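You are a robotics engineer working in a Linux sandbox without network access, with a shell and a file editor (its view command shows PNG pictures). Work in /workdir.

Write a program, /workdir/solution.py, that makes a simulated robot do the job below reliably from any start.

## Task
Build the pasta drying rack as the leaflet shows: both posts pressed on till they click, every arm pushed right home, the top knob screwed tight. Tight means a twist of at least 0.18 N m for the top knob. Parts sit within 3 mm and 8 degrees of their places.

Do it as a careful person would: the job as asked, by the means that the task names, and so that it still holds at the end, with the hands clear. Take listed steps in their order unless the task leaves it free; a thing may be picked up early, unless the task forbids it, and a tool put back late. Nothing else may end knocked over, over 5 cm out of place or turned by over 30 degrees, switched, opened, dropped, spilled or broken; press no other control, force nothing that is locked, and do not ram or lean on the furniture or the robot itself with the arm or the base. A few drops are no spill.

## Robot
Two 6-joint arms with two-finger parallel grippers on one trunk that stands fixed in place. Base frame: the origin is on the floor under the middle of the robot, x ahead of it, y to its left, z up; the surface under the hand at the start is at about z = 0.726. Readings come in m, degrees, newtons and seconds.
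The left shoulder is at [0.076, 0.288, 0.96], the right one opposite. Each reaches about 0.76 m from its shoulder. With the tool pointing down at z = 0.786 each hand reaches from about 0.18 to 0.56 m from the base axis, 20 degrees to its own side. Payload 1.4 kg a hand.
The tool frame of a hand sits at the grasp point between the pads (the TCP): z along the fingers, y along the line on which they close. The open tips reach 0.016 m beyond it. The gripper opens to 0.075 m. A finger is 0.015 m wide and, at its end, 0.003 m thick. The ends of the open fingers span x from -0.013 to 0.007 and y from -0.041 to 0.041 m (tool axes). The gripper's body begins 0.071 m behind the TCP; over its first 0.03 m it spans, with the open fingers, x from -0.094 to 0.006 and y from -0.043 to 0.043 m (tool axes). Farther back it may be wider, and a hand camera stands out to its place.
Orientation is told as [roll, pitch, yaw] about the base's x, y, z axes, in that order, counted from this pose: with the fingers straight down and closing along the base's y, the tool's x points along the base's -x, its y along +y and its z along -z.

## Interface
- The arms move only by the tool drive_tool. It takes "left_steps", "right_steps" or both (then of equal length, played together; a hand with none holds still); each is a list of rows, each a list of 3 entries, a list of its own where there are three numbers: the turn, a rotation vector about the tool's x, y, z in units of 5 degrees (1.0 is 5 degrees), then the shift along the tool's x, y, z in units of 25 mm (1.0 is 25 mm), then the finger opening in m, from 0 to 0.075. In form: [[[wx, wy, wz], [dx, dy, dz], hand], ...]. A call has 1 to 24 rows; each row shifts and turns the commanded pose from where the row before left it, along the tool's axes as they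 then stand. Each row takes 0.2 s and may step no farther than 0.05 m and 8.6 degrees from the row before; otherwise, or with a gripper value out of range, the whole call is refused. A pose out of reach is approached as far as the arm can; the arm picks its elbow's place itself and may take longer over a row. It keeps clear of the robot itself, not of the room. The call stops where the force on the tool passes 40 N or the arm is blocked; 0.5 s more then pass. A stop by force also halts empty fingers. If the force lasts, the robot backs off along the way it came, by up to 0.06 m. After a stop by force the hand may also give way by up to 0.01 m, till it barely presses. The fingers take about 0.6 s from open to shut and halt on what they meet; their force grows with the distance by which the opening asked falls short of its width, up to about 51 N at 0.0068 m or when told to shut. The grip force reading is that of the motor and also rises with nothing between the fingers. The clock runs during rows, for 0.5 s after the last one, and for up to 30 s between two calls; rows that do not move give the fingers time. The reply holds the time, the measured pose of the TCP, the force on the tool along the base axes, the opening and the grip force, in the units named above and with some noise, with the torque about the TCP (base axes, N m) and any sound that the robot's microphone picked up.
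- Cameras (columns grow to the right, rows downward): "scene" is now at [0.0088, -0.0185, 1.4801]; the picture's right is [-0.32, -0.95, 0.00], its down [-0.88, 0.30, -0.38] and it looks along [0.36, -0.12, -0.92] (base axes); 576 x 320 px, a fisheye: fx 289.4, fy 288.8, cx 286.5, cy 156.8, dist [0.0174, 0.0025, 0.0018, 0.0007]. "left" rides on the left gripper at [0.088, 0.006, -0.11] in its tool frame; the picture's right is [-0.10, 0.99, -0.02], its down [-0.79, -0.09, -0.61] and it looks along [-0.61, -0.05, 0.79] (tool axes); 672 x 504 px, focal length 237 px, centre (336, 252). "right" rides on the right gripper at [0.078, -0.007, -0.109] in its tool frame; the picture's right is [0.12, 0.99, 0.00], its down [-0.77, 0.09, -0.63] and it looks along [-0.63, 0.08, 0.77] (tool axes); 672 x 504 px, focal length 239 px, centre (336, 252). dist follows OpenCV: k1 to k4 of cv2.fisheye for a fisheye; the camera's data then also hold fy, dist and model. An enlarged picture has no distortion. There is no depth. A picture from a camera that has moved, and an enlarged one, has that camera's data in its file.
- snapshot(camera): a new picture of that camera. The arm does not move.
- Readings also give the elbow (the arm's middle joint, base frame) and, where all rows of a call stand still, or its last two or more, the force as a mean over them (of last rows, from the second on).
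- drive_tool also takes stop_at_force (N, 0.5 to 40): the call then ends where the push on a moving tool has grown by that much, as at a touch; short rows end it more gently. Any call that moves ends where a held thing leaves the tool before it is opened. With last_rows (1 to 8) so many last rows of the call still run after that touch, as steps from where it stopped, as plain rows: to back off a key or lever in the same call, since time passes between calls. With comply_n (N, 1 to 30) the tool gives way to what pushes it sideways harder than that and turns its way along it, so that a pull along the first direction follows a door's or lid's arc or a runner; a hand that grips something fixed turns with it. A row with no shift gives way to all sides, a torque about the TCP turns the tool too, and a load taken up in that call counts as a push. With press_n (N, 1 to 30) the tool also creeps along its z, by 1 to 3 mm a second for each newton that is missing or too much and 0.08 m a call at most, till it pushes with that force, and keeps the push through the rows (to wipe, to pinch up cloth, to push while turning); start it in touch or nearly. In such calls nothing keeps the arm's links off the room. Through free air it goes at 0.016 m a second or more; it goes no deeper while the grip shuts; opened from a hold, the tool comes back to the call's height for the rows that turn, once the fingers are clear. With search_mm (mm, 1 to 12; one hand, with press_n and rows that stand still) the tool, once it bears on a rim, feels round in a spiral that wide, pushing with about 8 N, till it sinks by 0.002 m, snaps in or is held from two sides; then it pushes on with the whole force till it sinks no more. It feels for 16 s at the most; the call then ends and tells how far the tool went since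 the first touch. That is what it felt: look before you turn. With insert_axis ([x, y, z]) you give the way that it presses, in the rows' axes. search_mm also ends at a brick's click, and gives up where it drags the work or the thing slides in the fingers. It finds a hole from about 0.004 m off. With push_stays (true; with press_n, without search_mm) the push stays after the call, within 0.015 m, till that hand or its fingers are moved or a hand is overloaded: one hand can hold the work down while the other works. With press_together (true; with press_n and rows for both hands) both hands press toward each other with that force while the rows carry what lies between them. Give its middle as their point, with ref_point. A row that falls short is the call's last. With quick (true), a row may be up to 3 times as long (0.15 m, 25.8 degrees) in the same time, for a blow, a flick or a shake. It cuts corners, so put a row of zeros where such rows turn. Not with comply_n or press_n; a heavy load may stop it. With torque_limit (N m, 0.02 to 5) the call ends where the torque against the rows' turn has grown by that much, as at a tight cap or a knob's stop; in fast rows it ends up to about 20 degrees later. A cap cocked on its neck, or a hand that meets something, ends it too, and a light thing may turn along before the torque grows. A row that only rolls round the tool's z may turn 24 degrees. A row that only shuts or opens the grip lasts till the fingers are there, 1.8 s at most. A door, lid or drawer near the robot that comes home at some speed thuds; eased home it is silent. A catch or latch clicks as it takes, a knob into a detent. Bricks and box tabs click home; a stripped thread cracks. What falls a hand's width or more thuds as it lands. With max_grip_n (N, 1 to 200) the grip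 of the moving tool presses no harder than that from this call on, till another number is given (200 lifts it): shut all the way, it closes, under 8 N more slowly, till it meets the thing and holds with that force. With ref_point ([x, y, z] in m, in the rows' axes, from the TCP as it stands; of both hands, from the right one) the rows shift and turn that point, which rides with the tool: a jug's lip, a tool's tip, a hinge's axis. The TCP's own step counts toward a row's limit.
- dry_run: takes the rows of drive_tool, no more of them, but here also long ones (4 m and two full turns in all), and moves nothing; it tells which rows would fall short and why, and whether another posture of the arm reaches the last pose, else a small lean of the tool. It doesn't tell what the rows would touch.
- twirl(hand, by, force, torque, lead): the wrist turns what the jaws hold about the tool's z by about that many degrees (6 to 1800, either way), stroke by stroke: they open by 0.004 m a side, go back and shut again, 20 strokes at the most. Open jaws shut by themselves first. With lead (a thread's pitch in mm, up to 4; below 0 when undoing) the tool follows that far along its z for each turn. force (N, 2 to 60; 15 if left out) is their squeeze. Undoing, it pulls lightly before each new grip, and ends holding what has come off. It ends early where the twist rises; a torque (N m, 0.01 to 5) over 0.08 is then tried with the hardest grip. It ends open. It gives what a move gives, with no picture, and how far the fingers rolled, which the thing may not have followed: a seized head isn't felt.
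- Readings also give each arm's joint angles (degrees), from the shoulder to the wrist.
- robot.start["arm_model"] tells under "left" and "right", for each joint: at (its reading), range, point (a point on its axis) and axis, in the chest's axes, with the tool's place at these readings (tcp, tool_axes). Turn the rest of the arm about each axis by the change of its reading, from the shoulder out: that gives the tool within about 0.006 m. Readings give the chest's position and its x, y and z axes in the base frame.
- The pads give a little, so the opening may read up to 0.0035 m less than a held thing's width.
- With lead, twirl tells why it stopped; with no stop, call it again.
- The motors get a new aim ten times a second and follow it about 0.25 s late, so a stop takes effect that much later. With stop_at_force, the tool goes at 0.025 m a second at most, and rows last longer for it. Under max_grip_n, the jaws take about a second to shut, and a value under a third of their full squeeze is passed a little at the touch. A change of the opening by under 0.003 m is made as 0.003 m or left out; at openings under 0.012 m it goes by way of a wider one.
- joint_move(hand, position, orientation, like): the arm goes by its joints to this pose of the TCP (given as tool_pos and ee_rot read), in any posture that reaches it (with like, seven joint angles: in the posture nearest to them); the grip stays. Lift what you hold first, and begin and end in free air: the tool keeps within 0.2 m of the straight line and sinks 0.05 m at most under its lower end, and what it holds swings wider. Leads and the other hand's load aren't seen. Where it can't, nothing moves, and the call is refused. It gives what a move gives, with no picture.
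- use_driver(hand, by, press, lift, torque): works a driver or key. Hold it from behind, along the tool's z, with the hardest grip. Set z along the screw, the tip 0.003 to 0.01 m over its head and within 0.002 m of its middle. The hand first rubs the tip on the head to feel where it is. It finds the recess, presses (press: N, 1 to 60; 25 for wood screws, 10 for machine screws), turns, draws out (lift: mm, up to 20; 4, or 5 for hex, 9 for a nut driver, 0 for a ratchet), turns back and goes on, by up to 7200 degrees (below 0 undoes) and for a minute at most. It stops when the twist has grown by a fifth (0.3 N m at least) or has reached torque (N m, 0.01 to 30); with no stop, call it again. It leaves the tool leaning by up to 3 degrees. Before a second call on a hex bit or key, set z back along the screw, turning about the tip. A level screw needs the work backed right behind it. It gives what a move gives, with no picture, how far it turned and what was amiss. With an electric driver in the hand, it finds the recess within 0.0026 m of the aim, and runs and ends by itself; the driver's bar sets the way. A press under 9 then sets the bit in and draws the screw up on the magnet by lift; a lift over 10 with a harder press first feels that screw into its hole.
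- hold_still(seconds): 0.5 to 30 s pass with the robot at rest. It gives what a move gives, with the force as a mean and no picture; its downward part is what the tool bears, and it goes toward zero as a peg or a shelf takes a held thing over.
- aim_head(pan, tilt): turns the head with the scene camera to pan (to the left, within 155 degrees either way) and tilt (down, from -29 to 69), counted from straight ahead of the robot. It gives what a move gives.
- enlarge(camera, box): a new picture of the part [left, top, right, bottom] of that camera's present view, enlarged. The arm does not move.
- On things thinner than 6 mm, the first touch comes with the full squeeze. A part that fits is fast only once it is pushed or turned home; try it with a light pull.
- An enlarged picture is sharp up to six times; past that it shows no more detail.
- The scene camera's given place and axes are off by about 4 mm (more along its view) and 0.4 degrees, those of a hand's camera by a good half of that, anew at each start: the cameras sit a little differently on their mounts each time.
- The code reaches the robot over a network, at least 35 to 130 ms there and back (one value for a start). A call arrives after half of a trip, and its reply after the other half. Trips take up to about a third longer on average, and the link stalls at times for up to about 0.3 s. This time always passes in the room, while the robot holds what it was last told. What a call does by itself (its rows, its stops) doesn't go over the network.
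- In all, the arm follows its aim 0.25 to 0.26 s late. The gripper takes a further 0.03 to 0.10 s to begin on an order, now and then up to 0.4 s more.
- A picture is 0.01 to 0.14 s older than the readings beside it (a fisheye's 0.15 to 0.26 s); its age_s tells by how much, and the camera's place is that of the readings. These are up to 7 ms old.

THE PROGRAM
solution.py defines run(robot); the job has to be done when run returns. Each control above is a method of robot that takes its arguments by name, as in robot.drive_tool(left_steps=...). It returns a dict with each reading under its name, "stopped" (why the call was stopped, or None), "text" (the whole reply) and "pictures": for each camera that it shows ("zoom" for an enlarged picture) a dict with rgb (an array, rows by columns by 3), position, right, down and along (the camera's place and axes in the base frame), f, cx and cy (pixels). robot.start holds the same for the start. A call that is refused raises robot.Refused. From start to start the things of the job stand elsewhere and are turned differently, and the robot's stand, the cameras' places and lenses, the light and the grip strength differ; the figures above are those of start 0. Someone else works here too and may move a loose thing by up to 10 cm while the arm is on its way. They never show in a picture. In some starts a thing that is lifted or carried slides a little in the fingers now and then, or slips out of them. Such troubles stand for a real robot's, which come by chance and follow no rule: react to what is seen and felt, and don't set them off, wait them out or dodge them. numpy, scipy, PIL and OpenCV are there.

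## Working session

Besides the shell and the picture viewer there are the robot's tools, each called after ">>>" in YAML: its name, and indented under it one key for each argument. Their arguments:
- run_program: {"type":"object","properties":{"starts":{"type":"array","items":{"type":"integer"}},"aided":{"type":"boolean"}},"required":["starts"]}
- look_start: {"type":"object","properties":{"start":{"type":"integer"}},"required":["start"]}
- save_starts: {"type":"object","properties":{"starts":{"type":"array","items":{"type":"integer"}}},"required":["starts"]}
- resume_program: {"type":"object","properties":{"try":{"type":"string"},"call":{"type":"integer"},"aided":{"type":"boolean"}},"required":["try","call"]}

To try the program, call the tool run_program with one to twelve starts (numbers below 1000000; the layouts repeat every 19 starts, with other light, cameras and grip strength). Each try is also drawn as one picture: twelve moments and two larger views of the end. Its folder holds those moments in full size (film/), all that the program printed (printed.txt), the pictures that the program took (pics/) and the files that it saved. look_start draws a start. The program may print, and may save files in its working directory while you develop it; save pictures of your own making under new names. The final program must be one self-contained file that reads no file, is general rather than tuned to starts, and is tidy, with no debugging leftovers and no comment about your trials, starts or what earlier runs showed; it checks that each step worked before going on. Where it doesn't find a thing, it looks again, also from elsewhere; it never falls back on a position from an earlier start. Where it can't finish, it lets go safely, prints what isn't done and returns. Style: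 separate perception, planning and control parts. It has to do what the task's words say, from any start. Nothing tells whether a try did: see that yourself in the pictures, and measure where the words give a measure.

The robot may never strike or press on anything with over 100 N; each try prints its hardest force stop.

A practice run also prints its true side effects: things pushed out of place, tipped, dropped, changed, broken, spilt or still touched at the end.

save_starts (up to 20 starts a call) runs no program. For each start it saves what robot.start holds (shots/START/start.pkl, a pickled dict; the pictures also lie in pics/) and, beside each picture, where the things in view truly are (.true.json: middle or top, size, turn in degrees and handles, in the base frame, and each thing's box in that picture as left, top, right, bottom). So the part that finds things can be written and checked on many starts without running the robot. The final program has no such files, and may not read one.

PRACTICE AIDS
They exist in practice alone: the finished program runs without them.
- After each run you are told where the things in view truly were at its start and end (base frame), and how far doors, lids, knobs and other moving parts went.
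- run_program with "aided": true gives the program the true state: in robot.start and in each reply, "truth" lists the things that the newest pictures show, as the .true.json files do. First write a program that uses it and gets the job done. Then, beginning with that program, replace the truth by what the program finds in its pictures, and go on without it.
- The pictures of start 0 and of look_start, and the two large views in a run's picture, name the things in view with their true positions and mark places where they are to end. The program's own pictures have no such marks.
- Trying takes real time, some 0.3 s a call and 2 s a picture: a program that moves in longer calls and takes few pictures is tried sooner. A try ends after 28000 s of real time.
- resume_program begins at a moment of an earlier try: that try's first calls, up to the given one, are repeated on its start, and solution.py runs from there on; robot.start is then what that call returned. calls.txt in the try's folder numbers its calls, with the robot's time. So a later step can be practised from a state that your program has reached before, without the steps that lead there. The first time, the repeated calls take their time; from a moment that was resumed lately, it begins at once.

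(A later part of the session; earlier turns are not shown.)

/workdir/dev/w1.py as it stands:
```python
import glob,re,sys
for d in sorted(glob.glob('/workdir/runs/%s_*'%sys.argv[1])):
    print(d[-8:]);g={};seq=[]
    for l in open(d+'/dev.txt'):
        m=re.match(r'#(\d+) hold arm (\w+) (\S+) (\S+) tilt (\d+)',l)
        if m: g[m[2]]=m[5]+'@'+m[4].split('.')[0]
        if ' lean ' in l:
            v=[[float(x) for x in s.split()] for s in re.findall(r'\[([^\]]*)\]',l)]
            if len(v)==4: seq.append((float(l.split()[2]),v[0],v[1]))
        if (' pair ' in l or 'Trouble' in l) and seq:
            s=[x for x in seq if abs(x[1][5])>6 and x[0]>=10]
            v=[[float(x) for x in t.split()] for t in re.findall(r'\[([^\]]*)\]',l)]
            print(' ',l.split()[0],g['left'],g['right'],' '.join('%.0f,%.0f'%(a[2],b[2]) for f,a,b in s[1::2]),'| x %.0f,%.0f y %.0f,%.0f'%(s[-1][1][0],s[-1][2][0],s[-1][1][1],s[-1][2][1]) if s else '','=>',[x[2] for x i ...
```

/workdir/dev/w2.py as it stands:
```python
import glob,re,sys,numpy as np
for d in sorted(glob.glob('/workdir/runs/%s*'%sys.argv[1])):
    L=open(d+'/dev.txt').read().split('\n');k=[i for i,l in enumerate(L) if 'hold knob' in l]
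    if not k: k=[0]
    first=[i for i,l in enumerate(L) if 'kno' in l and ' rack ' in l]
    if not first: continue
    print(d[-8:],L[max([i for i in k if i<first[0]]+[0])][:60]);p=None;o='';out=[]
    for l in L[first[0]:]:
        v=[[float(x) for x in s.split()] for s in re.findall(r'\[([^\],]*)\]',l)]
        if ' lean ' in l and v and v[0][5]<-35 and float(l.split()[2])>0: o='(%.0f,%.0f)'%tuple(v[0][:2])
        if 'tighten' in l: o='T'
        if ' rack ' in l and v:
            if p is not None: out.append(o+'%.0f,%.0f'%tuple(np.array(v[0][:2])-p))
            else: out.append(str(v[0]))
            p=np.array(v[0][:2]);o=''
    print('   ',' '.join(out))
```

```bash
cd /workdir && cat src/h_control.py src/c_world.py
```

```text
# ======================================================================================
# Control: driving the soft arms
# ======================================================================================


class Link:
    """Passes calls to the robot, and each reply's readings on to the world."""

    def __init__(self, robot, world):
        self.robot, self.world = robot, world
        self.start = self.reply = robot.start

    def call(self, name, **arguments):
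        try:
            reply = getattr(self.robot, name)(**arguments)
        except self.robot.Refused as refusal:
            raise Trouble(f"the robot refused {name}: {refusal}") from None
        if "left_tool_pos" in reply:
            self.reply = reply
            for hand in self.world.hands:
                hand.update(reply)
        for hand in self.world.hands:
            if hand.mate and any(sound in str(reply.get("heard")) for sound in ("snap", "click")):
                hand.held.clicked = True
        return reply


class Controller:
    """Moves the arms. It keeps track of each commanded pose, from which the rows of a call go on."""

    FRICTION = np.array([0.43, 0.38, 0.5, 0.62, 0.66, 0.6]) * DEG
    SCATTER = np.array([0.2, 0.17, 0.2, 0.13, 0.08, 0.08]) * DEG
    STRETCHED = np.array([0, 0.6, 0.6, 0.2, 0, 0]) * DEG
    STIFFNESS = np.array([80.0, 80.0, 80.0, 10.0, 10.0, 10.0])
    FLEX, MOST_WINDUP = 0.06, 27 * DEG

    def __init__(self, link, world, planner):
        self.link, self.world, self.planner = link, world, planner

    @staticmethod
    def strides(hand, path):
        """The steps between rows of joints, where 1 is the longest that a row may take."""
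        poses = hand.kinematics.forward(path)
        steps = inv(poses[:-1]) @ poses[1:]
        return np.maximum(norm(steps[:, :3, 3]) / 0.045, norm(rot_log(steps)) / (7.5 * DEG)) + 1e-9

    def play(self, paths):
        """Commands each hand through its rows of joints, all together."""
        count = max(map(len, paths.values()))
        paths = {hand: np.array([self.commanded(hand), *path] + [path[-1]] * (count - len(path))) for hand, path in paths.items()}
        pieces = np.ceil(np.max([self.strides(*item) for item in paths.items()], 0) / 1.03).astype(int)
        steps = {}
        for hand, path in paths.items():
            rows = steps[hand.name + "_steps"] = []
            for T in hand.kinematics.forward(np.vstack([np.linspace(a, b, n + 1)[1:] for a, b, n in zip(path, path[1:], pieces)])):
                step, hand.aim = gap(inv(hand.aim) @ T).round(9), T
                rows.append([(step[3:] / (5 * DEG)).tolist(), (step[:3] / 0.025).tolist(), float(hand.opening)])
        for first in range(0, pieces.sum(), 24):
            reply = self.link.call("drive_tool", **{key: rows[first:first + 24] for key, rows in steps.items()})
            if reply["stopped"] or any("hand out of reach" in key for key in reply):
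                for hand in paths:
                    hand.aim, hand.flex = hand.reading, np.zeros(6)
                for hand in () if reply["stopped"] else paths:
                    self.jump(hand, hand.joints)
                raise Trouble(reply["stopped"] or "a pose was out of reach")

    def jump(self, hand, joints):
        """Lets the robot find its own way to these joints, which sets the commanded pose anew."""
        T = hand.kinematics.forward(joints)
        angles = Rotation.from_matrix(T[:3, :3] @ np.diag([-1.0, 1.0, -1.0])).as_euler("xyz", degrees=True)
        self.link.call("joint_move", hand=hand.name, position=T[:3, 3].tolist(), orientation=angles.tolist(),
                       like=np.insert(joints / DEG, 2, 0).tolist())
        hand.aim = T

    def lead(self, hand, joints, ways, spring=0):
        """How far the command has to run ahead of joints that move these ways (-1 to 1), against friction and sag.

        spring is how far each joint's spring is to be wound up besides, to push on something.
        """
        own = hand.kinematics.weight(joints) / self.STIFFNESS
        load = -9.81 * (Kit.MASS[hand.held.kind] if hand.held else 0) * hand.kinematics.jacobian(joints)[2] / self.STIFFNESS - spring
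        return (self.FRICTION + 0.15 * np.abs(own + load)) * ways - 0.025 * own - load

    def rows(self, hand, waypoints, pace):
        """Rows along joint waypoints that start and end gently; pace 1 is the longest step allowed."""
        dense = np.vstack([leg(a, b, 0.5 * DEG) for a, b in zip(waypoints, waypoints[1:])])
        way, speed = np.r_[0, np.cumsum(self.strides(hand, dense))], [1.0]
        while sum(speed) * pace < way[-1]:
            count = len(speed) + 1
            speed = [min(1.0, (i + 1) / 3, (count - i) / 3) for i in range(count)]
        marks = np.cumsum(speed) / sum(speed) * way[-1]
        return np.array([np.interp(marks, way, column) for column in dense.T]).T

    def commanded(self, hand):
        return hand.kinematics.inverse(hand.aim)

    def travel(self, hand, goal):
        """Takes an arm to these joints by a free route."""
        route = self.planner.route(hand, goal)
        rows = self.rows(hand, [self.commanded(hand)] + route[1:], 0.7 if hand.held else 1.0)
        self.play({hand: rows})
        self.jump(hand, goal + self.lead(hand, goal, np.clip((goal - hand.joints) / (0.4 * DEG), -0.8, 0.8)))

    @staticmethod
    def line(hand, T, count):
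        """So many rows of joints that take the tool to this pose, with what it holds going straight."""
        ends = hand.tool.world @ hand.point, T @ hand.point
        return hand.solve(np.array([blend(*ends, t) for t in np.linspace(0, 1, count)]) @ inv(hand.point))

    def glide(self, goals, pace=0.25):
        """Moves each hand's tool in a straight line to its goal."""
        paths = {}
        for hand, T in goals.items():
            line = self.line(hand, T, 16)
            margins = hand.kinematics.margin(line)
            if margins.min() < min(margins[0], 0) - 1.5 * DEG:
                raise Trouble(f"the {hand.name} hand can't reach along its line")
            rows = self.rows(hand, line, pace)
            ways = np.clip(np.diff(np.r_[line[:1], rows], axis=0) / (0.1 * DEG), -1, 1)
            led = [q + self.lead(hand, q, way) for q, way in zip(rows, ways)]
            paths[hand] = [*led, led[-1], rows[-1]]
        self.play(paths)

    def correction(self, hand, T, leeway):
        """How far a tool is from its goal in leeways, now and after a tap, and the steps of the fewest joints for that tap.

        leeway tells what it may be off along and round the axes of the held part, or else of the tool.
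        """
        now, goal = hand.tool.world @ hand.point, T @ hand.point
        weigh = np.kron(np.eye(2), goal[:3, :3].T) / leeway[:, None]
        slopes, miss = weigh @ hand.kinematics.jacobian(hand.joints, now[:3, 3]), weigh @ difference(goal, now)
        scatter = self.SCATTER + self.STRETCHED * min(1, np.exp((48 * DEG - hand.joints[2]) / (12 * DEG)))
        options = []
        for used in list(itertools.product((0, 1), repeat=6))[1:]:
            step = np.linalg.lstsq(np.r_[slopes * used, np.eye(6) / (10 * DEG)], np.r_[miss, np.zeros(6)], rcond=None)[0]
            left, noise = norm(miss - slopes @ step), norm(norm(slopes.T) * scatter * used)
            options.append((np.hypot(3 * left, noise), np.hypot(left, noise), step * used))
        return norm(miss), *min(options, key=lambda option: option[0])[1:]

    def tap(self, steps, learn=True):
        """Knocks joints over their friction by these steps, and learns how hard a knock that takes."""
        before, paths = {hand: hand.joints for hand in steps}, {}
        for hand, step in steps.items():
            q, ways = hand.joints, np.sign(step) * np.where(step > 0, *hand.stiction)
            knock = q + self.lead(hand, q, ways) + step + np.clip(0.2 * step, -0.2 * DEG, 0.2 * DEG)
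            paths[hand] = [knock, knock, q + step + self.lead(hand, q, 0)]
        self.play(paths)
        for hand, step in steps.items():
            log('tap', hand.name[0], (step / DEG).round(2), ((hand.joints - before[hand]) / DEG).round(2))
            if learn:
                went = (hand.joints - before[hand]) * np.sign(step)
                lack = np.where(went < 0.04 * DEG, np.maximum(np.abs(step), 0.13 * DEG), 0.5 * (np.abs(step) - went))
                change = np.clip(lack / (self.lead(hand, hand.joints, 1) - self.lead(hand, hand.joints, 0)), -0.2, 0.3)
                hand.stiction = np.clip(hand.stiction + change * np.array([step > 0, step < 0]), 0.5, 3)

    def settle(self, goals, leeway=units(1.5, 2), tries=8):
        """Taps the joints until each tool is within the leeway of its goal, or as near as taps will bring it."""
        for k in range(tries):
            fixes = {hand: self.correction(hand, T, leeway) for hand, T in goals.items()}
            steps = {hand: step for hand, (miss, after, step) in fixes.items() if miss > max(1, after * (0.5 + k / tries))}
            if not steps:
                break
            self.tap(steps)

    def press(self, goals, loads):
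        """Leans each tool toward its goal, where it would put this force and torque on the held part's end.

        Each joint is a spring, so each is commanded beyond its place by its own share of the load.
        Returns False, without moving, where the joints can't be wound up so far.
        """
        paths, springs = {}, {}
        count = 2 + int(max(norm(difference(T, hand.tool.world)[3:]) for hand, T in goals.items()) / (3 * DEG))
        for hand, T in goals.items():
            line, paths[hand] = self.line(hand, T, count), []
            for before, joints in zip(line, line[1:]):
                point = (hand.pose_at(joints) @ hand.point)[:3, 3]
                spring = springs[hand] = hand.kinematics.jacobian(joints, point).T @ loads[hand] / self.STIFFNESS
                windup = self.lead(hand, joints, np.clip((joints - before) / (0.25 * DEG), -0.8, 0.8), spring)
                paths[hand].append(joints + windup + self.FLEX * spring - hand.flex)
                if not np.abs(windup).max() < self.MOST_WINDUP or hand.kinematics.margin(paths[hand][-1]) < -1.5 * DEG:
                    return False
        for hand, path in paths.items():
            hand.flex = self.FLEX * springs[hand]
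            paths[hand] = [(self.commanded(hand) + path[0]) / 2, *path, path[-1], path[-1]]
        self.play(paths)
        return True

    def grip(self, openings):
        for hand, opening in openings.items():
            hand.opening = opening
        self.play({hand: [self.commanded(hand)] * 3 for hand in openings})


def camera_pose(data):
    rotation = Rotation.from_matrix(np.c_[data["right"], data["down"], data["along"]])
    return pose(rotation.as_matrix(), data["position"])


def solid(pieces, rods, slack):
    """A piece of the robot: convex pieces, and rods (two ends and a radius, in mm) that stand in for them."""
    shape = Shape(slack=slack * MM)
    for corners in pieces:
        shape.add_piece(corners)
    shape.balls = np.vstack([beads(*rod) for rod in rods]) * MM
    return shape


def finger_shape(side):
    sections = [box(x, np.multiply(side, y), [z]) for z, x, y in
                ((16, (-6, 7), (1.4, 3)), (-15, (-37, 9), (1.8, 8)), (-38, (-60, 10), (3.3, 17)), (-71, (-94, 13), (5.5, 28)))]
    sections[-1] = np.r_[sections[-1], box((-93, 12), (side * 4.6, side * 28), [-57])]
    rods = [((0, side * 3, 10), (3, side * 6, -20), 6), ((-10, side * 3, 0), (-30, side * 5, -30), 6),
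            ((0, side * 10, -35), (-35, side * 10, -45), 11), ((0, side * 14, -62), (-80, side * 14, -64), 14)]
    return solid([np.r_[a, b] for a, b in zip(sections, sections[1:])], rods, 1.5)


class Hand:
    """What is known of one arm: its joints and their errors, its camera, its shape and what it holds."""

    OPEN = 0.075

    def __init__(self, name, start):
        self.name, self.side = name, 1 if name == "left" else -1
        self.kinematics = Kinematics(name, start["chest position"])
        self.zero, self.flex = np.zeros(6), np.zeros(6)
        self.stiction = np.tile([1.6, 1.2, 1.0, 1.15, 1.1, 1.2], (2, 1))
        self.opening, self.aim = self.OPEN, None
        self.held = self.origin = self.mate = None
        cheeks = [box((-94, 13), y, (-92, -60)) for y in ((-45, -18), (18, 45))]
        palm = solid([*cheeks, box((-94, 8), (-18, 18), (-92, -71)), box((-90, -60), (-20, 20), (-115, -90)),
                      prism(2, (-44, 0, 0), 30, (-200, -90)), box((-20, 80), (-6, 6), (-133, -121))],
                     [((-5, y, -78), (-76, y, -78), 19) for y in (-27, 0, 27)] + [((-44, 0, -100), (-44, 0, -170), 34)], 4)
        self.wrist = Node(np.eye(4))
        self.tool = Node(np.eye(4), self.wrist, palm)
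        self.mount = inv(read_pose(start, name)) @ camera_pose(start["pictures"][name])
        housing = solid([box((-15, 15), (-15, 15), (-36, -2))], [((0, 0, -18), (0, 0, -18), 22)], 1)
        self.camera = Node(self.mount, self.tool, housing)
        self.fingers = [Node(np.eye(4), self.tool, finger_shape(side)) for side in (1, -1)]
        self.limbs = [Node(np.eye(4), None, shape) for shape in (
            solid([prism(2, (0, 0, 0), 45, (0, 305))], [((0, 0, 40), (0, 0, 264), 48)], 8),
            solid([box((-40, 275), (-38, 38), (25, 92))], [((0, 0, 40), (245, 0, 60), 42)], 8),
            solid([prism(2, (74, 0, 0), 33, (-45, 80)), box((0, 74), (-38, 38), (-30, 60))], [((74, 0, -15), (74, 0, 50), 36)], 8))]
        self.update(start)

    def update(self, reply):
        self.reading = read_pose(reply, self.name)
        rounded, grain = np.delete(reply[self.name + "_joint angles"], 2) * DEG, units(0.1, 0.1)
        slopes = np.r_[self.kinematics.jacobian(rounded) / grain[:, None], np.eye(6) / grain[3]]
        misses = np.r_[difference(self.reading, self.kinematics.forward(rounded)) / grain, np.zeros(6)]
        self.joints = rounded + np.linalg.lstsq(slopes, misses, rcond=None)[0]
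        self.width = reply[self.name + "_width"]
        self.force = np.array(reply.get(self.name + "_mean force", reply[self.name + "_force"]))
        self.torque = np.array(reply[self.name + "_ft_torque"])
        frames = self.links(self.joints)
        self.wrist.local = frames[-1]
        for limb, T in zip(self.limbs, frames[1:]):
            limb.local = T
        for finger, side in zip(self.fingers, (1, -1)):
            finger.local = shift(side * self.width / 2 * Y)

    def links(self, joints):
        return self.kinematics.links(joints + self.zero - self.flex)

    def pose_at(self, joints):
        """Where the tool truly is at these joint readings."""
        return self.links(joints)[-1] @ self.tool.local

    def solve(self, T):
        """The joint readings at which the tool truly has this pose."""
        return self.kinematics.inverse(T @ inv(self.tool.local)) - self.zero + self.flex

    def ease(self, T):
        return self.kinematics.margin(self.solve(T))

    def rezero(self):
        """Puts the error that was seen in the tool's pose down to the joints, so that it holds in other postures."""
        self.zero = self.kinematics.inverse(self.tool.world) - self.joints
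        self.wrist.local, self.tool.local = self.tool.world, np.eye(4)

    def carry(self, part):
        part.attach(self.tool)
        self.held, self.origin = part, part.world

    @property
    def point(self):
        """The frame that matters in a move, in the tool's frame: that of the held part, if any."""
        return self.held.local if self.held else np.eye(4)

    @property
    def bodies(self):
        return [self.tool, self.camera, *self.fingers, *self.limbs]


class World:
    """Everything that is known about the robot and the work."""

    def __init__(self, start):
        self.hands = [Hand(name, start) for name in HANDS]
        self.head = Node(camera_pose(start["pictures"]["scene"]))
        self.scene = Node(np.eye(4), self.head)
        self.plate = Node(shift(start["chest position"]), None, solid(
            [box((-100, 157), (-410, 410), (-90, -70))], [((145, -400, -80), (145, 400, -80), 14)], 6))
        self.kit = Kit(1.0)
        self.board = Part("board", self.kit, shift(0.73 * Z))
        self.leaflet = None
        self.parts = []

    @property
    def top(self):
        return self.board.local[2, 3]

    @property
    def table(self):
        return self.top - Kit.BOARD_THICK * self.kit.mm

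    def ground(self, points):
        """The height of the board or of the table under these points."""
        inside = np.abs(place(inv(self.board.world), points)[..., :2]) < np.array(Kit.BOARD) * self.kit.mm
        return self.table + (self.top - self.table) * inside.all(-1)

    def notched(self, point, way):
        """Whether a drying arm with this middle and heading would lie in the notches of the rails."""
        x, y = place(inv(self.board.world), point)[:2] / self.kit.mm
        return 137 < abs(y) < 357 and abs(x + 24) < 47 and abs(wrap(way - heading(self.board.world[:3, 0]), np.pi)) < 8 * DEG

    def bed(self, a, b, radius):
        """The heights of the two ends of a rod that lies from a to b on whatever is there."""
        points, steps, rises = np.linspace(a, b, 29), np.linspace(-1, 1, 29), np.linspace(-35, 35, 141) * MM
        balls = np.vstack([part.balls for part in self.parts + [self.board] if part.parent is None])
        overlap = np.square(balls[:, 3] + radius) - np.square(norm(points[:, None, :2] - balls[:, :2]))
        floor = np.maximum(self.ground(points) + radius, np.where(overlap > 0, balls[:, 2] + np.sqrt(overlap.clip(0)), 0).max(1))
        middles = (floor - np.outer(rises, steps)).max(1)
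        return middles.min() + rises[middles.argmin()] * steps[[0, -1]]

    def plausible(self, point):
        """Whether a loose part may be seen at this point of the table."""
        near = np.abs(place(inv(self.board.world), point)[:2]) < np.array(Kit.BOARD) * self.kit.mm + 0.25
        back = inv(self.plate.world)
        hidden = self.plate.shape.hides(place(back, self.scene.world[:3, 3]), place(back, [point]), 0)[0]
        return near.all() and not hidden and not (self.leaflet and self.leaflet.covers(point))

    def bodies(self):
        return self.parts + [self.plate] + [body for hand in self.hands for body in hand.bodies]

    def loose(self, kind):
        return self.on(None, kind)

    def on(self, under, kind):
        return [part for part in self.parts if part.kind == kind and part.parent is under]

    def arm_in(self, hub, hole):
        """The arm in a hub's hole, or None."""
        way = self.kit.mouth(hole)[:3, 2]
        return next((arm for arm in self.on(hub, "arm") if arm.seat[:3, 2] @ way > 0.9), None)

    @property
    def foot(self):
        return next((part for part in self.parts if part.kind == "foot"), None)

    @property
    def rack(self):
        return self.carried(self.foot)

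    def carried(self, node):
        """The parts that move with this node."""
        return [part for part in self.parts if node in part.chain()]

    def other(self, hand):
        return self.hands[hand is self.hands[0]]
```

```bash
cd /workdir && cat dev/harness.py dev/steps.py dev/base.py dev/lg dev/ed.py; cat src/c_parts.py | sed -n 1,175p
```

```text
class _P(pickle.Pickler):
    def persistent_id(s,o):
        if isinstance(o,Proxy): return 'robot'
        if isinstance(o,type) and globals().get(o.__name__) is o: return o.__name__
class _U(pickle.Unpickler):
    def persistent_load(s,p): return DEV.get('robot') if p=='robot' else globals()[p]
DEV={'n':0,'img':0};T0=time.time()
STD=('tool_pos','ee_rot','force','ft_torque','width','joint angles','elbow','chest','head pan','time_s','text','pictures','joints allow','truth','times; it has','stops so far','taken')
def log(*a):
    with open('dev.txt','a') as f: print('#%d'%DEV['n'],*a,file=f)
def say(*a): print('#%d'%DEV['n'],*a);log(*a)
class Proxy:
    def __init__(s,r): s._r=r;s.start=r.start;s.Refused=r.Refused;DEV['robot']=s
    def __getattr__(s,name):
        def f(**k):
            DEV['n']+=1;r=getattr(s._r,name)(**k)
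            x={a:b for a,b in r.items() if b is not None and not any(t in a for t in STD)}
            if name=='drive_tool' and DEV.get('job'):
                with open('jl.txt','a') as f:
                    for h in DEV['job'].world.hands:
                        if h.name+'_steps' in k: print(DEV['n'],h.side,int(h.held is not None),*h.kinematics.inverse(h.aim),*h.kinematics.inverse(read_pose(r,h.name)),*r.get(h.name+'_mean force',r[h.name+'_force']),*r[h.name+'_ft_torque'],*np.delete(r[h.name+'_joint angles'],2),*r['chest position'],*np.ravel(r['chest axes']),file=f)
            if x: (say if DEV.get('loud') else log)(name,str(x)[:500])
            return r
        return f
def save(job,tag):
    with open(f'ck_{tag}.pkl','wb') as f: _P(f).dump((DEV['n'],job))
    log('checkpoint',tag,'t=%.0f'%(time.time()-T0),'cpu=%.0f'%time.process_time())
def load(path):
    import glob
    with open(glob.glob('/workdir/runs/'+path.replace('/','*/ck_')+'.pkl')[0],'rb') as f: DEV['n'],job=_U(f).load()
    DEV['job']=job;upgrade(job)
    for h in job.world.hands:
        if not hasattr(h,'stiction'): h.stiction=np.tile([1.6, 1.2, 1.0, 1.15, 1.1, 1.2], (2, 1))
        if DEV.get('mock'): DEV['robot']._r.state(h)
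    return job
def show(fit,tag=''):
    for i,p in enumerate(fit.pictures): cv2.imwrite('f%04d_%03d_%s%d.jpg'%(DEV['n'],DEV['img'],tag,i),draw(fit,p),[1,92])
    if DEV.get('keep',1):
        for p in fit.pictures: p._levels={}
        with open('k%04d_%03d_%s.pkl'%(DEV['n'],DEV['img'],tag),'wb') as f: _P(f).dump((fit,DEV['job'].world))
    DEV['img']+=1
def mm(T): return (gap(T)/units(1,1)).round(1)
def st(h):
    say(h.name[0],'p',(h.tool.world[:3,3]/MM).round(1),'F',h.force,'w %.1f'%(h.width/MM),'q',(h.joints/DEG).round())
def sup(fit,*groups): return ' '.join('/'.join('%.2f(%d)'%fit.support(g,p) for p in fit.pictures) for g in groups)
def radii(job):
    r=job.link.robot.snapshot(camera='scene');t=r.get('truth') or []
    t=t['things'] if isinstance(t,dict) else t
    up=[x for x in t if x['centre'][2]>0.86]
    hubs=[np.array(x['centre']) for x in up if 'hub' in x['name']]
    if hubs: log('truth',hubs[0],*['%.1f/%.0f'%(1e3*norm((x['centre']-hubs[0])[:2]),1e3*(x['centre'][2]-hubs[0][2])) for x in up if 'arm' in x['name']])
def upgrade(job):
    w=job.world
    for h in w.hands: h.__dict__.setdefault('flex',np.zeros(6));h.__dict__.setdefault('mate',None);h.tool.shape=Hand(h.name,job.link.start).tool.shape;h.fingers[0].shape=finger_shape(1);h.fingers[1].shape=finger_shape(-1)
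    w.kit.resize(w.kit.mm/MM)
    for p in w.parts:
        p.__dict__.setdefault('clicked',False)
        if not hasattr(p,'home'):
            p.seat,p.home=None,False
            if isinstance(p.parent,Part): p.seat=min(w.kit.seats(p.kind,p.parent.kind),key=lambda S:norm(gap(inv(S)@p.local)));p.home=True
    if not hasattr(job,'skills'): job.skills=Skills(w,job.eyes,job.planner,job.control);job.site=None
    job.planner.__dict__.setdefault('failed',[]);job.skills.__dict__.setdefault('latest',[])
def retry(job,f,n=4):
    for k in range(n):
        try:
            if k: job.recover(k==1)
            return f()
        except Trouble as t: say('trouble:',t)
    raise SystemExit
import time, pickle, os
np.set_printoptions(precision=3,suppress=True,linewidth=170)
def TP(p,e=(0,0,0)): return read_pose({'a_ee_rot':e,'a_tool_pos':p},'a')
def rpy_of(T): return Rotation.from_matrix(T[:3,:3]@np.diag([-1.,1,-1])).as_euler('xyz',degrees=True)
def proj(c,P):
    P=np.atleast_2d(P)-c['position'];x,y,z=P@c['right'],P@c['down'],P@c['along']
    if c.get('model')=='fisheye':
        r=np.hypot(x,y);th=np.arctan2(r,z);k=c['dist'];td=th*(1+k[0]*th**2+k[1]*th**4+k[2]*th**6+k[3]*th**8)
        return np.c_[c['cx']+c['f']*td*x/r,c['cy']+c['fy']*td*y/r]
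    return np.c_[c['cx']+c['f']*x/z,c['cy']+c['f']*y/z]
def campose(c): return pose(Rotation.from_matrix(np.c_[c['right'],c['down'],c['along']]).as_matrix(),c['position'])
def draw(fit,pic,gamma=0.65,up=1):
    im=(255*(pic.rgb[:,:,::-1]/255.)**gamma).astype(np.uint8).copy()
    if up!=1: im=cv2.resize(im,None,fx=up,fy=up,interpolation=cv2.INTER_CUBIC)
    for t in fit.traces:
        if t.picture is pic:
            tr=t.match(np.hypot(0.5*t.per_mm,2.0))[1] if hasattr(t,'values') else np.ones(len(t))
            for p,w in zip(t.project(),tr):
                cv2.circle(im,tuple(int(round(x*8)) for x in np.clip((p+0.5)*up-0.5,-5000,5000)),7,(0,255,0) if w>0.25 else (0,0,255),-1,cv2.LINE_AA,3)
    return im
def sheet(ims,cols,name='/workdir/view/a.png',sc=1):
    ims=[cv2.resize(a,None,fx=sc,fy=sc,interpolation=cv2.INTER_AREA) for a in ims]
    H=max(a.shape[0] for a in ims);W=max(a.shape[1] for a in ims)
    o=np.zeros((H*((len(ims)+cols-1)//cols),W*cols,3),np.uint8)
    for k,a in enumerate(ims): o[k//cols*H:k//cols*H+a.shape[0],k%cols*W:k%cols*W+a.shape[1]]=a
    cv2.imwrite(name,o)
def truth(s):
    import json
    th={}
    for c in ['scene','left','right']:
        for t in json.load(open(f'/workdir/shots/{s%19}/pics/000_{c}.true.json'))['things']: th[(t['name'],tuple(t['centre']))]=t
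    return list(th.values())
def loadpic(path):
    import json
    c={k:(np.array(v) if isinstance(v,list) else v) for k,v in json.load(open(path+'.json')).items()}
    c['rgb']=cv2.imread(path+'.png')[:,:,::-1].copy();return c
#!/bin/sh
# dev/lg RUN [extra grep -v pattern]
grep -v " tap ${2:+\\|$2}" /workdir/runs/$1*/dev.txt | sed 's/np.float64//g;s/array//g;s/  */ /g;s/\[ /[/g' | cut -c1-${W:-190}
def edit(path,*pairs):
    s=open(path).read()
    for a,b in zip(pairs[::2],pairs[1::2]):
        assert s.count(a)>=1,('missing',a)
        s=s.replace(a,b)
    open(path,'w').write(s)
def cut(path,a,b,new):
    s=open(path).read();i=s.index(a);j=s.index(b,i+1) if b else len(s)
    open(path,'w').write(s[:i]+new+s[j:])
def box(x, y, z):
    return np.array(list(itertools.product(x, y, z)), float) * MM


def prism(axis, centre, radius, span):
    """The corners of an eight-sided stand-in for a cylinder along a coordinate axis; lengths in mm."""
    spokes = turn(axis, (np.arange(8) + 0.5) * np.pi / 4)[:, :3, (axis + 1) % 3] * radius * 1.08
    return np.vstack([spokes + centre + np.eye(3)[axis] * end for end in span]) * MM


def beads(start, end, radius):
    """A row of overlapping balls, each as x, y, z and radius."""
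    count = 1 + int(np.ceil(norm(np.subtract(end, start)) / (1.2 * radius)))
    return np.c_[np.linspace(start, end, count), np.full(count, radius)]


def wreath(reach, z, radius, count):
    return np.c_[turn(2, (np.arange(count) + 0.5) * 2 * np.pi / count)[:, :3, 0] * reach + z * Z, np.full(count, radius)]


def place_balls(T, balls):
    return np.c_[place(T, balls[:, :3]), balls[:, 3]]


class Kit:
    """The rack's parts. Each stands on its origin with z up; sizes are in mm of a kit of scale 1."""

    COUNT = {"foot": 1, "long post": 1, "hub": 2, "arm": 12, "short post": 1, "knob": 1}
    HEIGHT = {"foot": 31.9, "long post": 180, "hub": 24.3, "arm": 140.6, "short post": 72.8, "knob": 27.7}
    HEX, HUB_FLAT, HOLE_HEIGHT, HOLE_SLOPE, HOLE_DEPTH = 7.5, 26.25, 14.2, 4 * DEG, 15.2
    # For a part on another: how high it sits, how it is turned, and how far it goes from the first touch.
    SEATS = {("long post", "foot"): (17.2, 0, 14.7), ("hub", "long post"): (142.5, 0, 37.5),
             ("short post", "long post"): (167.3, 0, 12.7), ("hub", "short post"): (37.3, 30, 23.6),
             ("knob", "short post"): (61.6, 0, 11.2)}
    MASS = {"foot": 0.19, "long post": 0.05, "hub": 0.035, "arm": 0.009, "short post": 0.015, "knob": 0.01}
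    BOARD, BOARD_THICK = (149.3, 385.7), 9

    def __init__(self, scale):
        self.resize(scale)

    def resize(self, scale):
        self.mm = scale * MM
        self.shapes = {kind: Shape(pale=kind not in ("foot", "hub")) for kind in self.COUNT}
        foot, post, hub, arm, stub, knob = self.shapes.values()
        six, flat = self.HEX, self.HUB_FLAT

        self._turned(foot, [(0.4, 75, 0), (11.1, 75, 0.3), (16, 67.85, 1)])
        self._turned(foot, [(16, 22.2, 0), (31.3, 20.6, 0.5), (31.9, 19.9, 0.5)], None, (False, True))
        foot.add_mark(shift(31.9 * self.mm * Z), six * self.mm, 0, 2.0)
        foot.balls = np.r_[wreath(66, 8.5, 9, 30), wreath(50, 8.5, 9, 18), wreath(32, 8.5, 9, 12), wreath(12, 22, 10, 8)]

        self._turned(post, [(0, six - 1.1, 0.5), (1.1, six, 0.5), (14.7, six, 0)], 0, (True, False))
        self._turned(post, [(14.7, 12, 0.5), (15.7, 13, 0.5), (141.3, 13, 0.5), (142.3, 12, 0.5)])
        self._turned(post, [(142.3, six, 0), (178.9, six, 0.5), (180, six - 1.1, 0.5)], 0, (False, True))
        post.balls = np.r_[beads(8 * Z, 8 * Z, 8.5), beads(25 * Z, 132 * Z, 13), beads(150 * Z, 172 * Z, 8.5)]

        self._turned(hub, [(0, flat - 0.8, 0.5), (0.8, flat, 0.5), (23.5, flat, 0.5), (24.3, flat - 0.8, 0.5)], 0)
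        for radius, phase in ((17.5, None), (20.75, None), (six, 0)):
            hub.add_mark(shift(24.3 * self.mm * Z), radius * self.mm, phase)
        hub.add_mark(turn(0, np.pi), six * self.mm, 0)
        for k, (radius, sunk, weight) in itertools.product(range(6), ((6.75, 0, 0.7), (5.7, 1.1, 1.5))):
            hub.add_mark(self.mouth(k) @ turn(1, self.HOLE_SLOPE) @ shift(-sunk * self.mm * Z), radius * self.mm, None, weight)
        hub.balls = np.r_[wreath(18, 12, 12.5, 6), beads(12 * Z, 12 * Z, 12.5)]

        self._turned(arm, [(0, 4.7, 0.3), (0.8, 5.5, 0.3), (139.8, 5.5, 0.3), (140.6, 4.7, 0.3)])
        arm.balls = beads(4 * Z, 136.6 * Z, 5.8)

        self._turned(stub, [(0, 12.2, 0.3), (0.8, 13, 0.3), (36.5, 13, 0.3), (37.3, 12.2, 0.3)])
        self._turned(stub, [(37.3, six, 0), (59.8, six, 0.5), (60.9, six - 1.1, 0.5)], np.pi / 6, (False, True))
        self._turned(stub, [(60.9, 3.4, 0), (72, 3.4, 0), (72.8, 2.7, 0)], None, (False, True))
        stub.add_mark(turn(0, np.pi), six * self.mm, 0)
        stub.balls = np.r_[beads(11 * Z, 26 * Z, 13), beads(44 * Z, 53 * Z, 8.5), beads(64 * Z, 68 * Z, 4)]

        self._turned(knob, [(0, 11.7, 0), (0.5, 12.15, 0), (5, 12.15, 0), (11, 14.9, 0), (20.9, 14.9, 0), (25.2, 11.05, 0), (27.7, 7.3, 0)])
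        knob.balls = beads(15 * Z, 15 * Z, 15)

        board = self.shapes["board"] = Shape()
        (a, b), gaps = self.BOARD, (-1, 1)
        board.add_piece(box((-a, a), (-b, b), (-self.BOARD_THICK, 0)) * scale)
        for i in gaps:
            board.add_line(*(np.array([i * a, j * (b - 15), 0]) * self.mm for j in gaps), Z, Z, 1.0, 8 * MM)
            board.add_line(*(np.array([j * (a - 15), i * b, 0]) * self.mm for j in gaps), Z, Z, 1.0, 4 * MM)
        rails = [(x, i * y, 6.5, 8.7) for x in (24, -70.5) for i in gaps for y in np.linspace(144, 354, 36)]
        board.balls = np.vstack(rails + [(x, i * 49, 6, 7) for x in (76, 106) for i in gaps])
        for shape in self.shapes.values():
            shape.balls = shape.balls * self.mm

    def _turned(self, shape, profile, phase=None, ends=(True, True)):
        shape.add_turned([(z * self.mm, r * self.mm, weight) for z, r, weight in profile], phase, ends)

    def seats(self, kind, under):
        """The poses that a part may have when it is home on the part under it."""
        if kind == "arm":
            return [self.mouth(k) @ shift(-self.HOLE_DEPTH * self.mm * Z) for k in range(6)]
        height, phase, _ = self.SEATS[kind, under]
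        return [shift(height * self.mm * Z) @ turn(2, (phase + 60 * k) * DEG) for k in range(6)]

    def entry(self, kind, under):
        """How far a part goes along its axis from its first touch until it is home."""
        return self.mm * (self.HOLE_DEPTH if kind == "arm" else self.SEATS[kind, under][2])

    def mouth(self, k):
        """The mouth of a hub's k-th hole, with z pointing out along the hole."""
        at = np.array([self.HUB_FLAT, 0, self.HOLE_HEIGHT]) * self.mm
        return turn(2, k * np.pi / 3) @ shift(at) @ turn(1, np.pi / 2 - self.HOLE_SLOPE)


class Part(Node):
    """A part of the kit. Its parent is None while it lies loose, else the hand or the part that carries it."""

    def __init__(self, kind, kit, T):
        self.kind, self.kit, self.local, self.parent = kind, kit, T, None
        self.seat, self.home, self.clicked, self.gauged = None, False, False, False

    @property
    def shape(self):
        return self.kit.shapes[self.kind]

    @property
    def middle(self):
        return place(self.world, self.shape.centre)

    @property
    def corners(self):
        return place(self.world, self.shape.corners)

    @property
    def balls(self):
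        return place_balls(self.world, self.shape.balls)

    @property
    def offset(self):
        """How far it is from its seat on the part under it."""
        return gap(inv(self.seat) @ self.local)

    def twins(self):
        """The poses that it can't be told from: an arm may go in with either end."""
        if self.kind != "arm" or self.parent is not None:
            return [self.world]
        ends = place(self.world, np.outer((0, Kit.HEIGHT["arm"] * self.kit.mm), Z))
        return [frame(b - a, -Z, a) for a, b in (ends, ends[::-1])]

    @contextlib.contextmanager
    def imagined(self, T):
        """Lets it have another pose for a while."""
        before, self.world = self.local, T
        yield
        self.local = before

    def level_spread(self, across, up, tilt, yaw):
        """The covariance of its pose, told along and round the room's axes."""
        return spread((across, across, up), (tilt, tilt, yaw), inv(self.world) @ shift(self.middle))


class Leaflet(Node):
    """The card that stands behind the board, as a slab that leans back from its lower edge."""

    WIDTH, HEIGHT, LEAN = 0.4, 0.3, 20 * DEG

    def __init__(self, T):
        super().__init__(T, None, Shape())
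        up = self.HEIGHT * np.array([np.sin(self.LEAN), 0, np.cos(self.LEAN)])
        feet = [np.array([0.02, y, 0]) for y in np.linspace(-self.WIDTH / 2, self.WIDTH / 2, 17)]
        self.shape.balls = np.vstack([beads(foot, foot + up, 0.022) for foot in feet])

    def covers(self, point):
        x, y = place(inv(self.world), point)[:2]
        return x > 0.01 and abs(y) < self.WIDTH / 2 + 0.3 * x
```

```bash
cd /workdir && python dev/w2.py 048 2>&1 | tail -40; python dev/w1.py 048 2>&1 | tail -90
```

```text
start104 #1054 hold knob left 0.9 25.8 tilt 135 49 [0.504 0.427 0.752
    [396.0, 94.7, 752.1] (-1,2)6,-4 (-0,2)7,-5 (4,0)9,-10 (-3,4)1,-2 (1,0)6,-7 (3,1)9,-8 (-4,3)1,-1 (-2,3)5,-3 (-4,4)4,1 (-4,4)3,0 (-4,5)3,0 (-3,5)4,0 (-3,4)4,-0 (-4,4)3,-0 (-4,4)3,-0 (-3,3)4,-0 (-3,2)3,-0 (-3,2)5,-1 (-3,2)4,-1 (-6,0)2,-1 (-8,-1)0,0 (-5,1)0,1 (-7,2)0,-0 (-5,2)-0,-0 (-6,2)0,0 (-5,2)0,0 (-6,2)0,0 (-2,7)-1,11 T1,-1
start106 #1002 hold knob right 1.1 26.8 tilt 145 49 [ 0.473 -0.239  0
    [347.2, -60.5, 758.2] (-1,1)0,0 (-0,1)0,0 (-0,1)0,0 (-0,1)0,0 (-1,1)0,0 (-0,1)0,0 (-1,1)0,0 (-0,1)-0,0 (-0,1)0,0 (-0,2)0,0 (0,1)0,0 (0,1)0,0 (-0,1)0,0 (0,1)0,0 (-0,1)0,0 (-0,2)0,0 (-0,0)-0,0 (-1,1)0,0 (0,1)0,0 (-1,1)0,0 (-0,1)0,0 (0,1)-0,0 (-0,1)-0,0 (5,4)2,6 T-0,0
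start107 #959 hold knob right 1.1 26.1 tilt 135 50 [ 0.521 -0.038  0.
    [339.6, 99.6, 758.5] (4,5)-3,-2 0,0 (-0,6)-0,-0 (-1,6)-0,-1 (-0,6)-0,-0 (-1,6)-0,-1 (0,6)-0,-1 (-0,6)-0,-1 (-0,6)-0,-1 (-0,6)0,-1 (-0,6)-0,-0 (-0,6)-0,-0 (-1,6)-0,-1 (-0,6)0,-0 (-1,7)-0,-1 (-0,6)0,-0 (-1,6)0,-0 (-1,6)0,-0 (-0,7)0,-0 (0,6)-0,-1 (-1,6)-0,-0 (-0,7)0,-0 (-1,6)-0,-0 (-0,7)0,0 (-1,6)0,-0 (0,7)0,-0 -0,0 (8,4)1,-2 (7,2)0,-6 (2,7)-5,-7 (2,6)-2,-6 T1,-0
start108 #893 hold knob right 0.9 25.4 tilt 135 48 [ 0.564 -0.069  0.
    [376.5, 65.7, 744.0] (2,4)-0,0 (2,3)1,-1 (3,4)-0,-0 (3,4)0,-0 (3,4)0,-0 (3,4)-0,-0 (4,4)0,-0 (3,3)1,-1 (3,3)-0,0 (3,4)0,-0 (4,3)0,-0 (3,3)-0,-0 (4,3)2,0 (4,3)-0,0 (3,4)0,-0 (4,3)0,-0 (4,3)0,-0 (4,2)0,-0 (4,3)0,-0 (4,2)0,-0 (4,2)0,-0 (4,2)0,-0 (4,2)0,-0 (3,2)-0,-1 (4,3)0,-0 (4,1)2,-1 (2,3)-1,-4 T1,-0
start109 #952 hold knob right 1.3 26.7 tilt 145 49 [ 0.464 -0.202  0.
    [341.2, 13.0, 741.1] (4,2)0,0 (3,1)-1,-2 (4,2)-0,-0 (3,2)-0,-0 (4,2)-1,-0 (4,2)-0,-0 (5,2)-1,-1 (4,2)-2,-3 (4,1)-0,-2 (3,1)-0,-1 (3,2)0,-0 (3,2)-0,-1 (1,1)-3,-4 (4,1)0,-1 (3,1)-1,-3 (2,2)-2,-2 (1,2)-2,-2 (2,1)-1,-2 (3,2)-1,-2 (2,0)-0,-2 (2,2)-2,-2 (3,1)-1,-2 (2,1)-2,-2 (4,1)-0,-1 (2,6)-6,2 T-2,-0
start110 #1108 hold knob right 0.9 26.0 tilt 135 50 [ 0.504 -0.045  0
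    [321.8, 31.4, 748.9] (5,-0)-1,-1 (4,-0)-1,-1 (4,-0)-1,-1 (2,0)-2,-1 (5,-1)-4,-2 (4,-0)0,-0 (4,-0)-2,-2 (4,-0)-1,-1 (4,-0)-1,-1 (4,-0)-0,-0 (2,1)-3,-1 (3,-0)-1,-0 (4,1)-0,1 (4,-0)-2,-1 (5,-0)-0,-0 (4,0)-0,0 (5,-0)-0,-0 (4,-0)-1,-1 (5,-0)-0,0 (5,-0)-2,-2 (4,-0)-0,0 (4,-1)-3,-2 (5,-1)-0,-0 (4,-1)-1,-1 (5,-0)-0,0 (3,4)-4,1 (4,3)-4,1 T-4,3
start111 #1253 hold knob right 1.3 27.1 tilt 145 49 [ 0.443 -0.189  0
    [307.8, 35.7, 749.9] (2,2)0,0 (2,1)-1,-1 (3,1)-0,-0 (3,1)-0,0 (3,1)-0,-0 (4,1)-0,-0 (2,1)-0,-0 (3,1)0,0 (2,1)0,0 (3,1)0,0 (3,0)0,0 (3,0)-0,0 (3,1)0,0 (4,0)0,0 (4,0)-0,-0 (3,0)0,0 (4,1)0,0 (4,0)0,0 (3,0)0,0 (3,1)-0,0 (6,2)0,2 T0,0
start112 #887 hold knob right 1.0 25.0 tilt 135 48 [ 0.599 -0.141  0.
    [414.9, 9.8, 754.8] (3,-0)-1,-3 (3,-0)-2,-3 (4,-1)0,-3 (4,1)-1,-1 (4,1)0,-1 (4,0)-0,-1 (3,0)0,-2 (4,1)-1,-1 (5,0)0,-1 (5,0)1,-1 (6,-1)2,-4 (4,-0)1,-2 (5,-3)3,-5 (3,-3)1,-8 (4,0)0,-1 (5,-1)1,-3 (4,1)0,-1 (5,-1)2,-2 (4,0)-0,-0 (5,0)1,-1 (5,1)0,0 (4,-0)1,-2 (2,1)-2,-2 T0,-1
start113 #895 hold knob right 1.0 26.9 tilt 145 49 [ 0.535 -0.18   0.
    [353.4, -58.6, 755.4] (6,0)-1,-1 (7,0)-1,-2 (6,-1)-3,-3 (6,-2)-3,-5 (5,-1)-4,-5 (7,1)-2,-2 (6,0)-3,-3 (6,1)-6,-4 (6,1)-5,-4 (6,1)-2,-2 (5,1)-4,-3 (6,1)-5,-4 (5,2)-0,-1 (5,2)-5,-4 (4,2)-0,-0 (4,2)-0,-1 (4,2)-0,-0 (5,2)-1,-1 (4,2)0,-0 (4,2)-0,-0 (4,2)-5,-3 (4,2)-0,-1 (3,3)-5,-0 (3,3)-4,-2 T-7,0
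start120 #895 hold knob right 2.2 26.8 tilt 140 50 [ 0.402 -0.209  0.
    [296.0, -71.3, 738.6] (5,2)-0,-1 (5,2)-0,-1 (5,2)-1,-4 (1,2)-4,-5 (2,1)-2,-5 (-2,0)-4,-8 (-4,1)-6,-9 (3,2)-2,-5 (-4,1)-6,-8 (-2,1)-3,-5 (-2,-1)-2,-9 (-1,-0)-2,-7 (1,4)0,-1 (1,4)-0,-1 (2,3)-2,-2 (2,4)-4,-1 (1,3)-4,0 (2,4)-2,0 (1,4)-2,1 (2,5)-1,0 (2,4)-1,-0 (2,5)-0,1 (2,4)-2,-0 (3,4)-1,0 (3,4)-1,0 (3,5)-1,0 (2,5)-3,-0 T2,0
start103
  #321 110@81 240@70 6,3 4,1 3,-1 2,-3 1,-3 0,-2 | x 1,1 y -5,5 => [1.0, 0.6]
  #476 220@115 240@70 7,5 1,2 -2,1 -5,-1 -6,-1 | x -3,1 y 6,-3 => [0.7, 0.6]
  #555 115@84 260@91 3,3 | x 2,0 y -3,7 =>  commanded pose is now the measured one
start104
  #415 240@99 220@101 6,2 1,-3 0,-3 0,-3 | x 3,-0 y 3,-1 => [0.7, 0.2]
  #523 240@74 240@99 6,8 2,2 1,-1 1,-3 0,-3 0,-4 | x 1,-0 y 2,-1 => [0.5, 0.0]
  #636 240@74 240@99 2,-1 1,-2 0,-2 0,-2 | x 2,-2 y 4,-2 => [0.8, -0.3]
  #867 240@74 220@76 6,3 0,-2 -1,-2 -1,-2 | x 2,1 y 3,-1 => [0.6, 0.5]
  #966 240@74 220@76 9,7 6,3 2,-0 2,-2 2,-2 1,-2 | x 2,0 y 4,-1 => [0.3, 0.7]
  #1054 230@75 220@76 7,1 2,-4 0,-3 -0,-4 | x 3,-0 y 4,-1 => [0.2, 0.5]
start105
  #498 145@119 250@95 4,5 -1,2 -3,1 -2,-0 -1,-1 | x -1,0 y 1,-3 => [0.2, 0.1]
  #783 210@119 250@71 7,2 2,1 1,1 -1,1 -2,0 -2,-2 -3,-4 -4,-6 | x -2,-3 y 2,-5 => [0.3, -0.3]
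  #880 250@97 250@97 5,3 2,1 0,-1 -1,-1 -3,-1 -4,-1 | x -1,-1 y -4,3 =>  commanded pose is now the measured one
start106
  #267 230@100 250@85 5,2 4,0 4,-4 3,-3 3,-3 | x 1,-1 y -3,-1 => [0.8, 2.9]
  #298 210@122 210@122 -2,2 -2,2 -2,1 | x -0,2 y -0,1 => [0.6, 2.7]
  #329 210@122 210@122 -1,-0 -2,-1 -2,-1 | x -0,1 y -1,2 => [0.6, 1.4]
  #422 240@98 250@85 5,2 2,-2 1,-4 1,-3 0,-3 | x 0,-0 y -3,-0 => [1.2, 1.0]
  #564 240@98 260@96 6,6 3,2 1,-1 0,-3 -1,-4 -1,-5 -2,-6 | x 1,1 y -3,-1 => [-0.2, 0.4]
  #805 240@98 250@72 4,8 1,5 -2,2 -2,2 -2,2 | x 0,1 y -1,-3 => [0.0, -0.0]
  #907 240@98 250@62 6,6 2,2 -0,0 -1,0 -1,0 | x 1,1 y -2,-2 => [0.3, 0.3]
  #1002 240@98 240@63 6,6 4,4 -0,2 -2,1 -3,1 -3,0 | x -2,2 y -0,-2 => [-0.0, -0.1]
start107
  #278 110@87 230@102 8,7 5,4 3,2 1,0 1,-0 1,-0 | x 1,0 y -2,0 => [0.8, -0.6]
  #384 110@87 230@102 5,4 2,1 0,-0 -1,0 -1,1 | x 1,1 y -3,1 => [0.7, 1.1]
  #486 110@87 240@101 5,2 3,-0 3,-2 2,-4 2,-5 2,-5 | x 2,-2 y -4,3 => [1.0, -0.7]
  #748 110@87 240@101 7,4 4,-0 1,-1 0,-2 0,-3 | x 2,-3 y -1,-0 => [0.6, 0.4]
  #851 115@89 240@101 7,4 3,-1 0,-2 -0,-2 0,-2 | x 4,-4 y -1,0 => [0.4, 0.4]
  #959 240@88 240@101 7,-1 2,-1 0,-1 1,-1 | x 0,1 y 0,-0 => [0.6, 0.3]
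start108
  #267 240@97 230@98 6,4 3,0 -0,-1 -1,-1 -2,-2 | x 1,-0 y -2,3 => [0.7, 0.6]
  #363 240@97 230@98 5,1 1,-2 0,-3 -1,-2 | x -0,-0 y -2,4 => [0.1, 0.3]
  #467 240@97 230@98 2,3 -1,-0 -0,-0 -0,-1 | x 2,-1 y -2,2 => [0.9, 0.3]
  #672 240@97 230@98 5,8 2,5 -1,2 -1,2 -1,2 | x 2,-0 y -0,2 => [0.2, 0.7]
  #776 230@98 240@97 5,5 1,2 0,-2 0,-3 -1,-5 -2,-6 | x 2,-3 y -1,2 => [0.1, 0.3]
  #893 230@98 240@97 5,4 3,0 2,-2 2,-4 2,-5 2,-7 2,-8 1,-9 | x 0,-2 y -2,3 => [0.7, 0.4]
start109
  #291 240@98 240@86 3,2 1,-0 1,-1 1,-0 | x -1,-0 y -0,1 => [0.6, 0.4]
  #393 240@98 250@85 6,2 5,-1 4,-3 4,-5 4,-6 4,-6 | x -0,-1 y -1,1 => [2.1, 0.8]
  #486 240@98 260@96 6,5 4,0 2,-2 0,-3 -2,-4 -2,-4 | x 1,-2 y -2,0 => [0.1, 0.9]
  #710 240@98 250@62 5,3 1,1 -0,1 -0,0 -1,0 | x 2,1 y 1,-0 => [-0.2, 0.4]
  #823 230@99 260@71 4,4 2,0 -1,-2 -2,-2 -2,-2 | x 1,1 y 1,-1 => [-0.8, 0.1]
  #952 230@99 260@71 7,4 5,-0 4,-4 4,-5 5,-7 4,-8 4,-9 4,-10 4,-11 | x 3,3 y -0,0 => [0.1, 0.2]
start110
  #270 260@72 240@100 7,1 3,-1 | x 1,-0 y 2,-2 =>  commanded pose is now the measured one
  #318 135@123 210@124 -0,4 -1,4 -1,4 | x -1,-0 y -0,2 => [0.9, 3.6]
  #348 210@124 210@124 0,4 0,4 0,4 | x 1,1 y -1,1 => [1.3, 3.5]
  #379 130@123 210@124 1,4 -0,4 -1,5 | x 1,1 y 0,2 => [0.8, 1.6]
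  #473 115@89 240@75 4,4 -1,1 -2,1 -2,0 | x 1,0 y -1,-3 => [1.0, 0.9]
  #571 115@89 240@75 6,6 4,3 0,1 -2,1 -3,1 -3,1 | x -1,-1 y 4,-2 => [0.8, 0.6]
  #894 115@89 240@75 6,7 1,2 0,0 -0,0 -1,0 | x 0,-2 y -0,-3 => [0.8, 0.4]
  #994 115@89 230@76 6,8 3,4 -0,1 -1,1 -2,1 -2,1 | x -0,1 y 2,-2 => [0.4, 0.4]
  #1108 115@88 230@76 2,5 -1,2 -2,2 -2,2 | x -1,1 y 1,-3 => [0.2, 0.9]
start111
  #280 115@99 260@62 5,7 4,4 2,4 -0,3 -2,2 -2,2 -3,2 | x -1,-3 y -2,-0 => [0.3, 1.5]
  #581 210@124 110@101 5,4 2,0 2,-3 2,-3 2,-3 | x -3,-1 y 1,0 => [0.7, 0.6]
  #800 220@123 110@101 7,5 7,3 6,1 6,-2 4,-5 3,-6 2,-7 1,-8 | x -5,-6 y 2,0 => [1.0, 0.0]
  #1018 115@88 270@83  | x 1,2 y 1,-1 =>  commanded pose is now the measured one
  #1066 135@123 150@124 4,0 1,-1 -0,-2 -0,-2 | x 1,-1 y -1,2 => [0.4, 0.5]
  #1166 115@102 120@77 7,4 4,1 2,-2 1,-1 1,-1 | x 1,0 y 1,-0 => [0.3, 0.3]
  #1253 110@101 120@90 4,4 1,2 0,1 0,2 | x 1,1 y 2,-1 => [0.5, 0.1]
start112
  #254 230@96 230@96 7,4 5,-1 3,-4 1,-3 0,-3 | x 0,-2 y -4,2 => [1.1, 0.9]
  #357 230@96 230@96 7,6 5,2 -0,-1 -1,-1 -2,-1 | x 1,-1 y -4,4 => [0.6, 1.0]
  #457 230@96 230@96 4,2 1,0 -1,-1 -2,-1 -2,-2 | x 1,-2 y -2,2 => [0.4, -0.5]
  #667 230@96 230@96 6,6 2,4 -1,1 -2,-1 -3,-2 -4,-3 | x 1,-3 y -1,0 => [0.3, 0.5]
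  #787 220@97 230@96 4,3 2,1 1,-2 -0,-2 -2,-2 -2,-3 -2,-4 -3,-6 | x -1,-3 y -4,3 => [0.8, -0.1]
  #887 220@97 230@96 5,4 2,2 0,1 -2,0 -2,0 -3,-0 | x -1,0 y -0,1 => [0.0, -0.3]
start113
  #279 230@100 240@99 7,7 4,5 3,2 1,-2 1,-2 2,-3 | x 2,-1 y 1,0 => [0.9, 0.6]
  #372 240@99 240@99 6,4 3,-1 2,-4 2,-5 2,-6 | x 0,-0 y 2,1 => [0.8, 0.8]
  #478 240@99 240@99 7,6 4,2 2,-1 0,-2 -1,-2 -3,-2 -3,-3 -4,-3 | x 1,1 y 2,-0 => [0.2, 0.5]
  #686 240@99 230@100 6,6 0,0 -1,-0 -1,-0 | x 1,-0 y 4,-0 => [0.0, 0.0]
  #791 250@99 230@100 5,8 0,4 -1,1 -1,-1 -2,-2 -3,-2 -4,-4 | x 2,1 y 2,1 => [0.1, 0.9]
  #895 110@85 230@100 6,8 2,4 -0,2 -0,0 0,-0 0,-0 | x 2,-1 y 2,-1 => [0.6, 0.8]
start120
  #318 110@102 115@90 7,5 4,3 1,1 -0,1 -0,0 | x -3,1 y -2,1 => [0.4, 0.1]
  #414 105@87 115@90 4,8 0,7 -2,5 -4,3 -3,3 -3,3 | x -3,1 y -2,0 => [0.2, 0.5]
  #513 115@90 115@90 2,2 1,-1 1,-1 1,-2 | x -1,1 y -2,0 => [0.3, 0.2]
  #697 120@92 115@90 5,8 1,5 -2,2 -2,1 -2,1 | x -0,0 y -1,-1 => [-0.1, -0.1]
  #793 115@90 115@90 7,6 3,4 0,1 -0,0 -0,0 | x -1,0 y -1,-1 => [-0.2, -0.1]
  #895 115@90 250@100 4,8 1,4 0,-1 -0,-0 0,-1 | x 0,-1 y -1,0 => [-0.1, -0.1]
```

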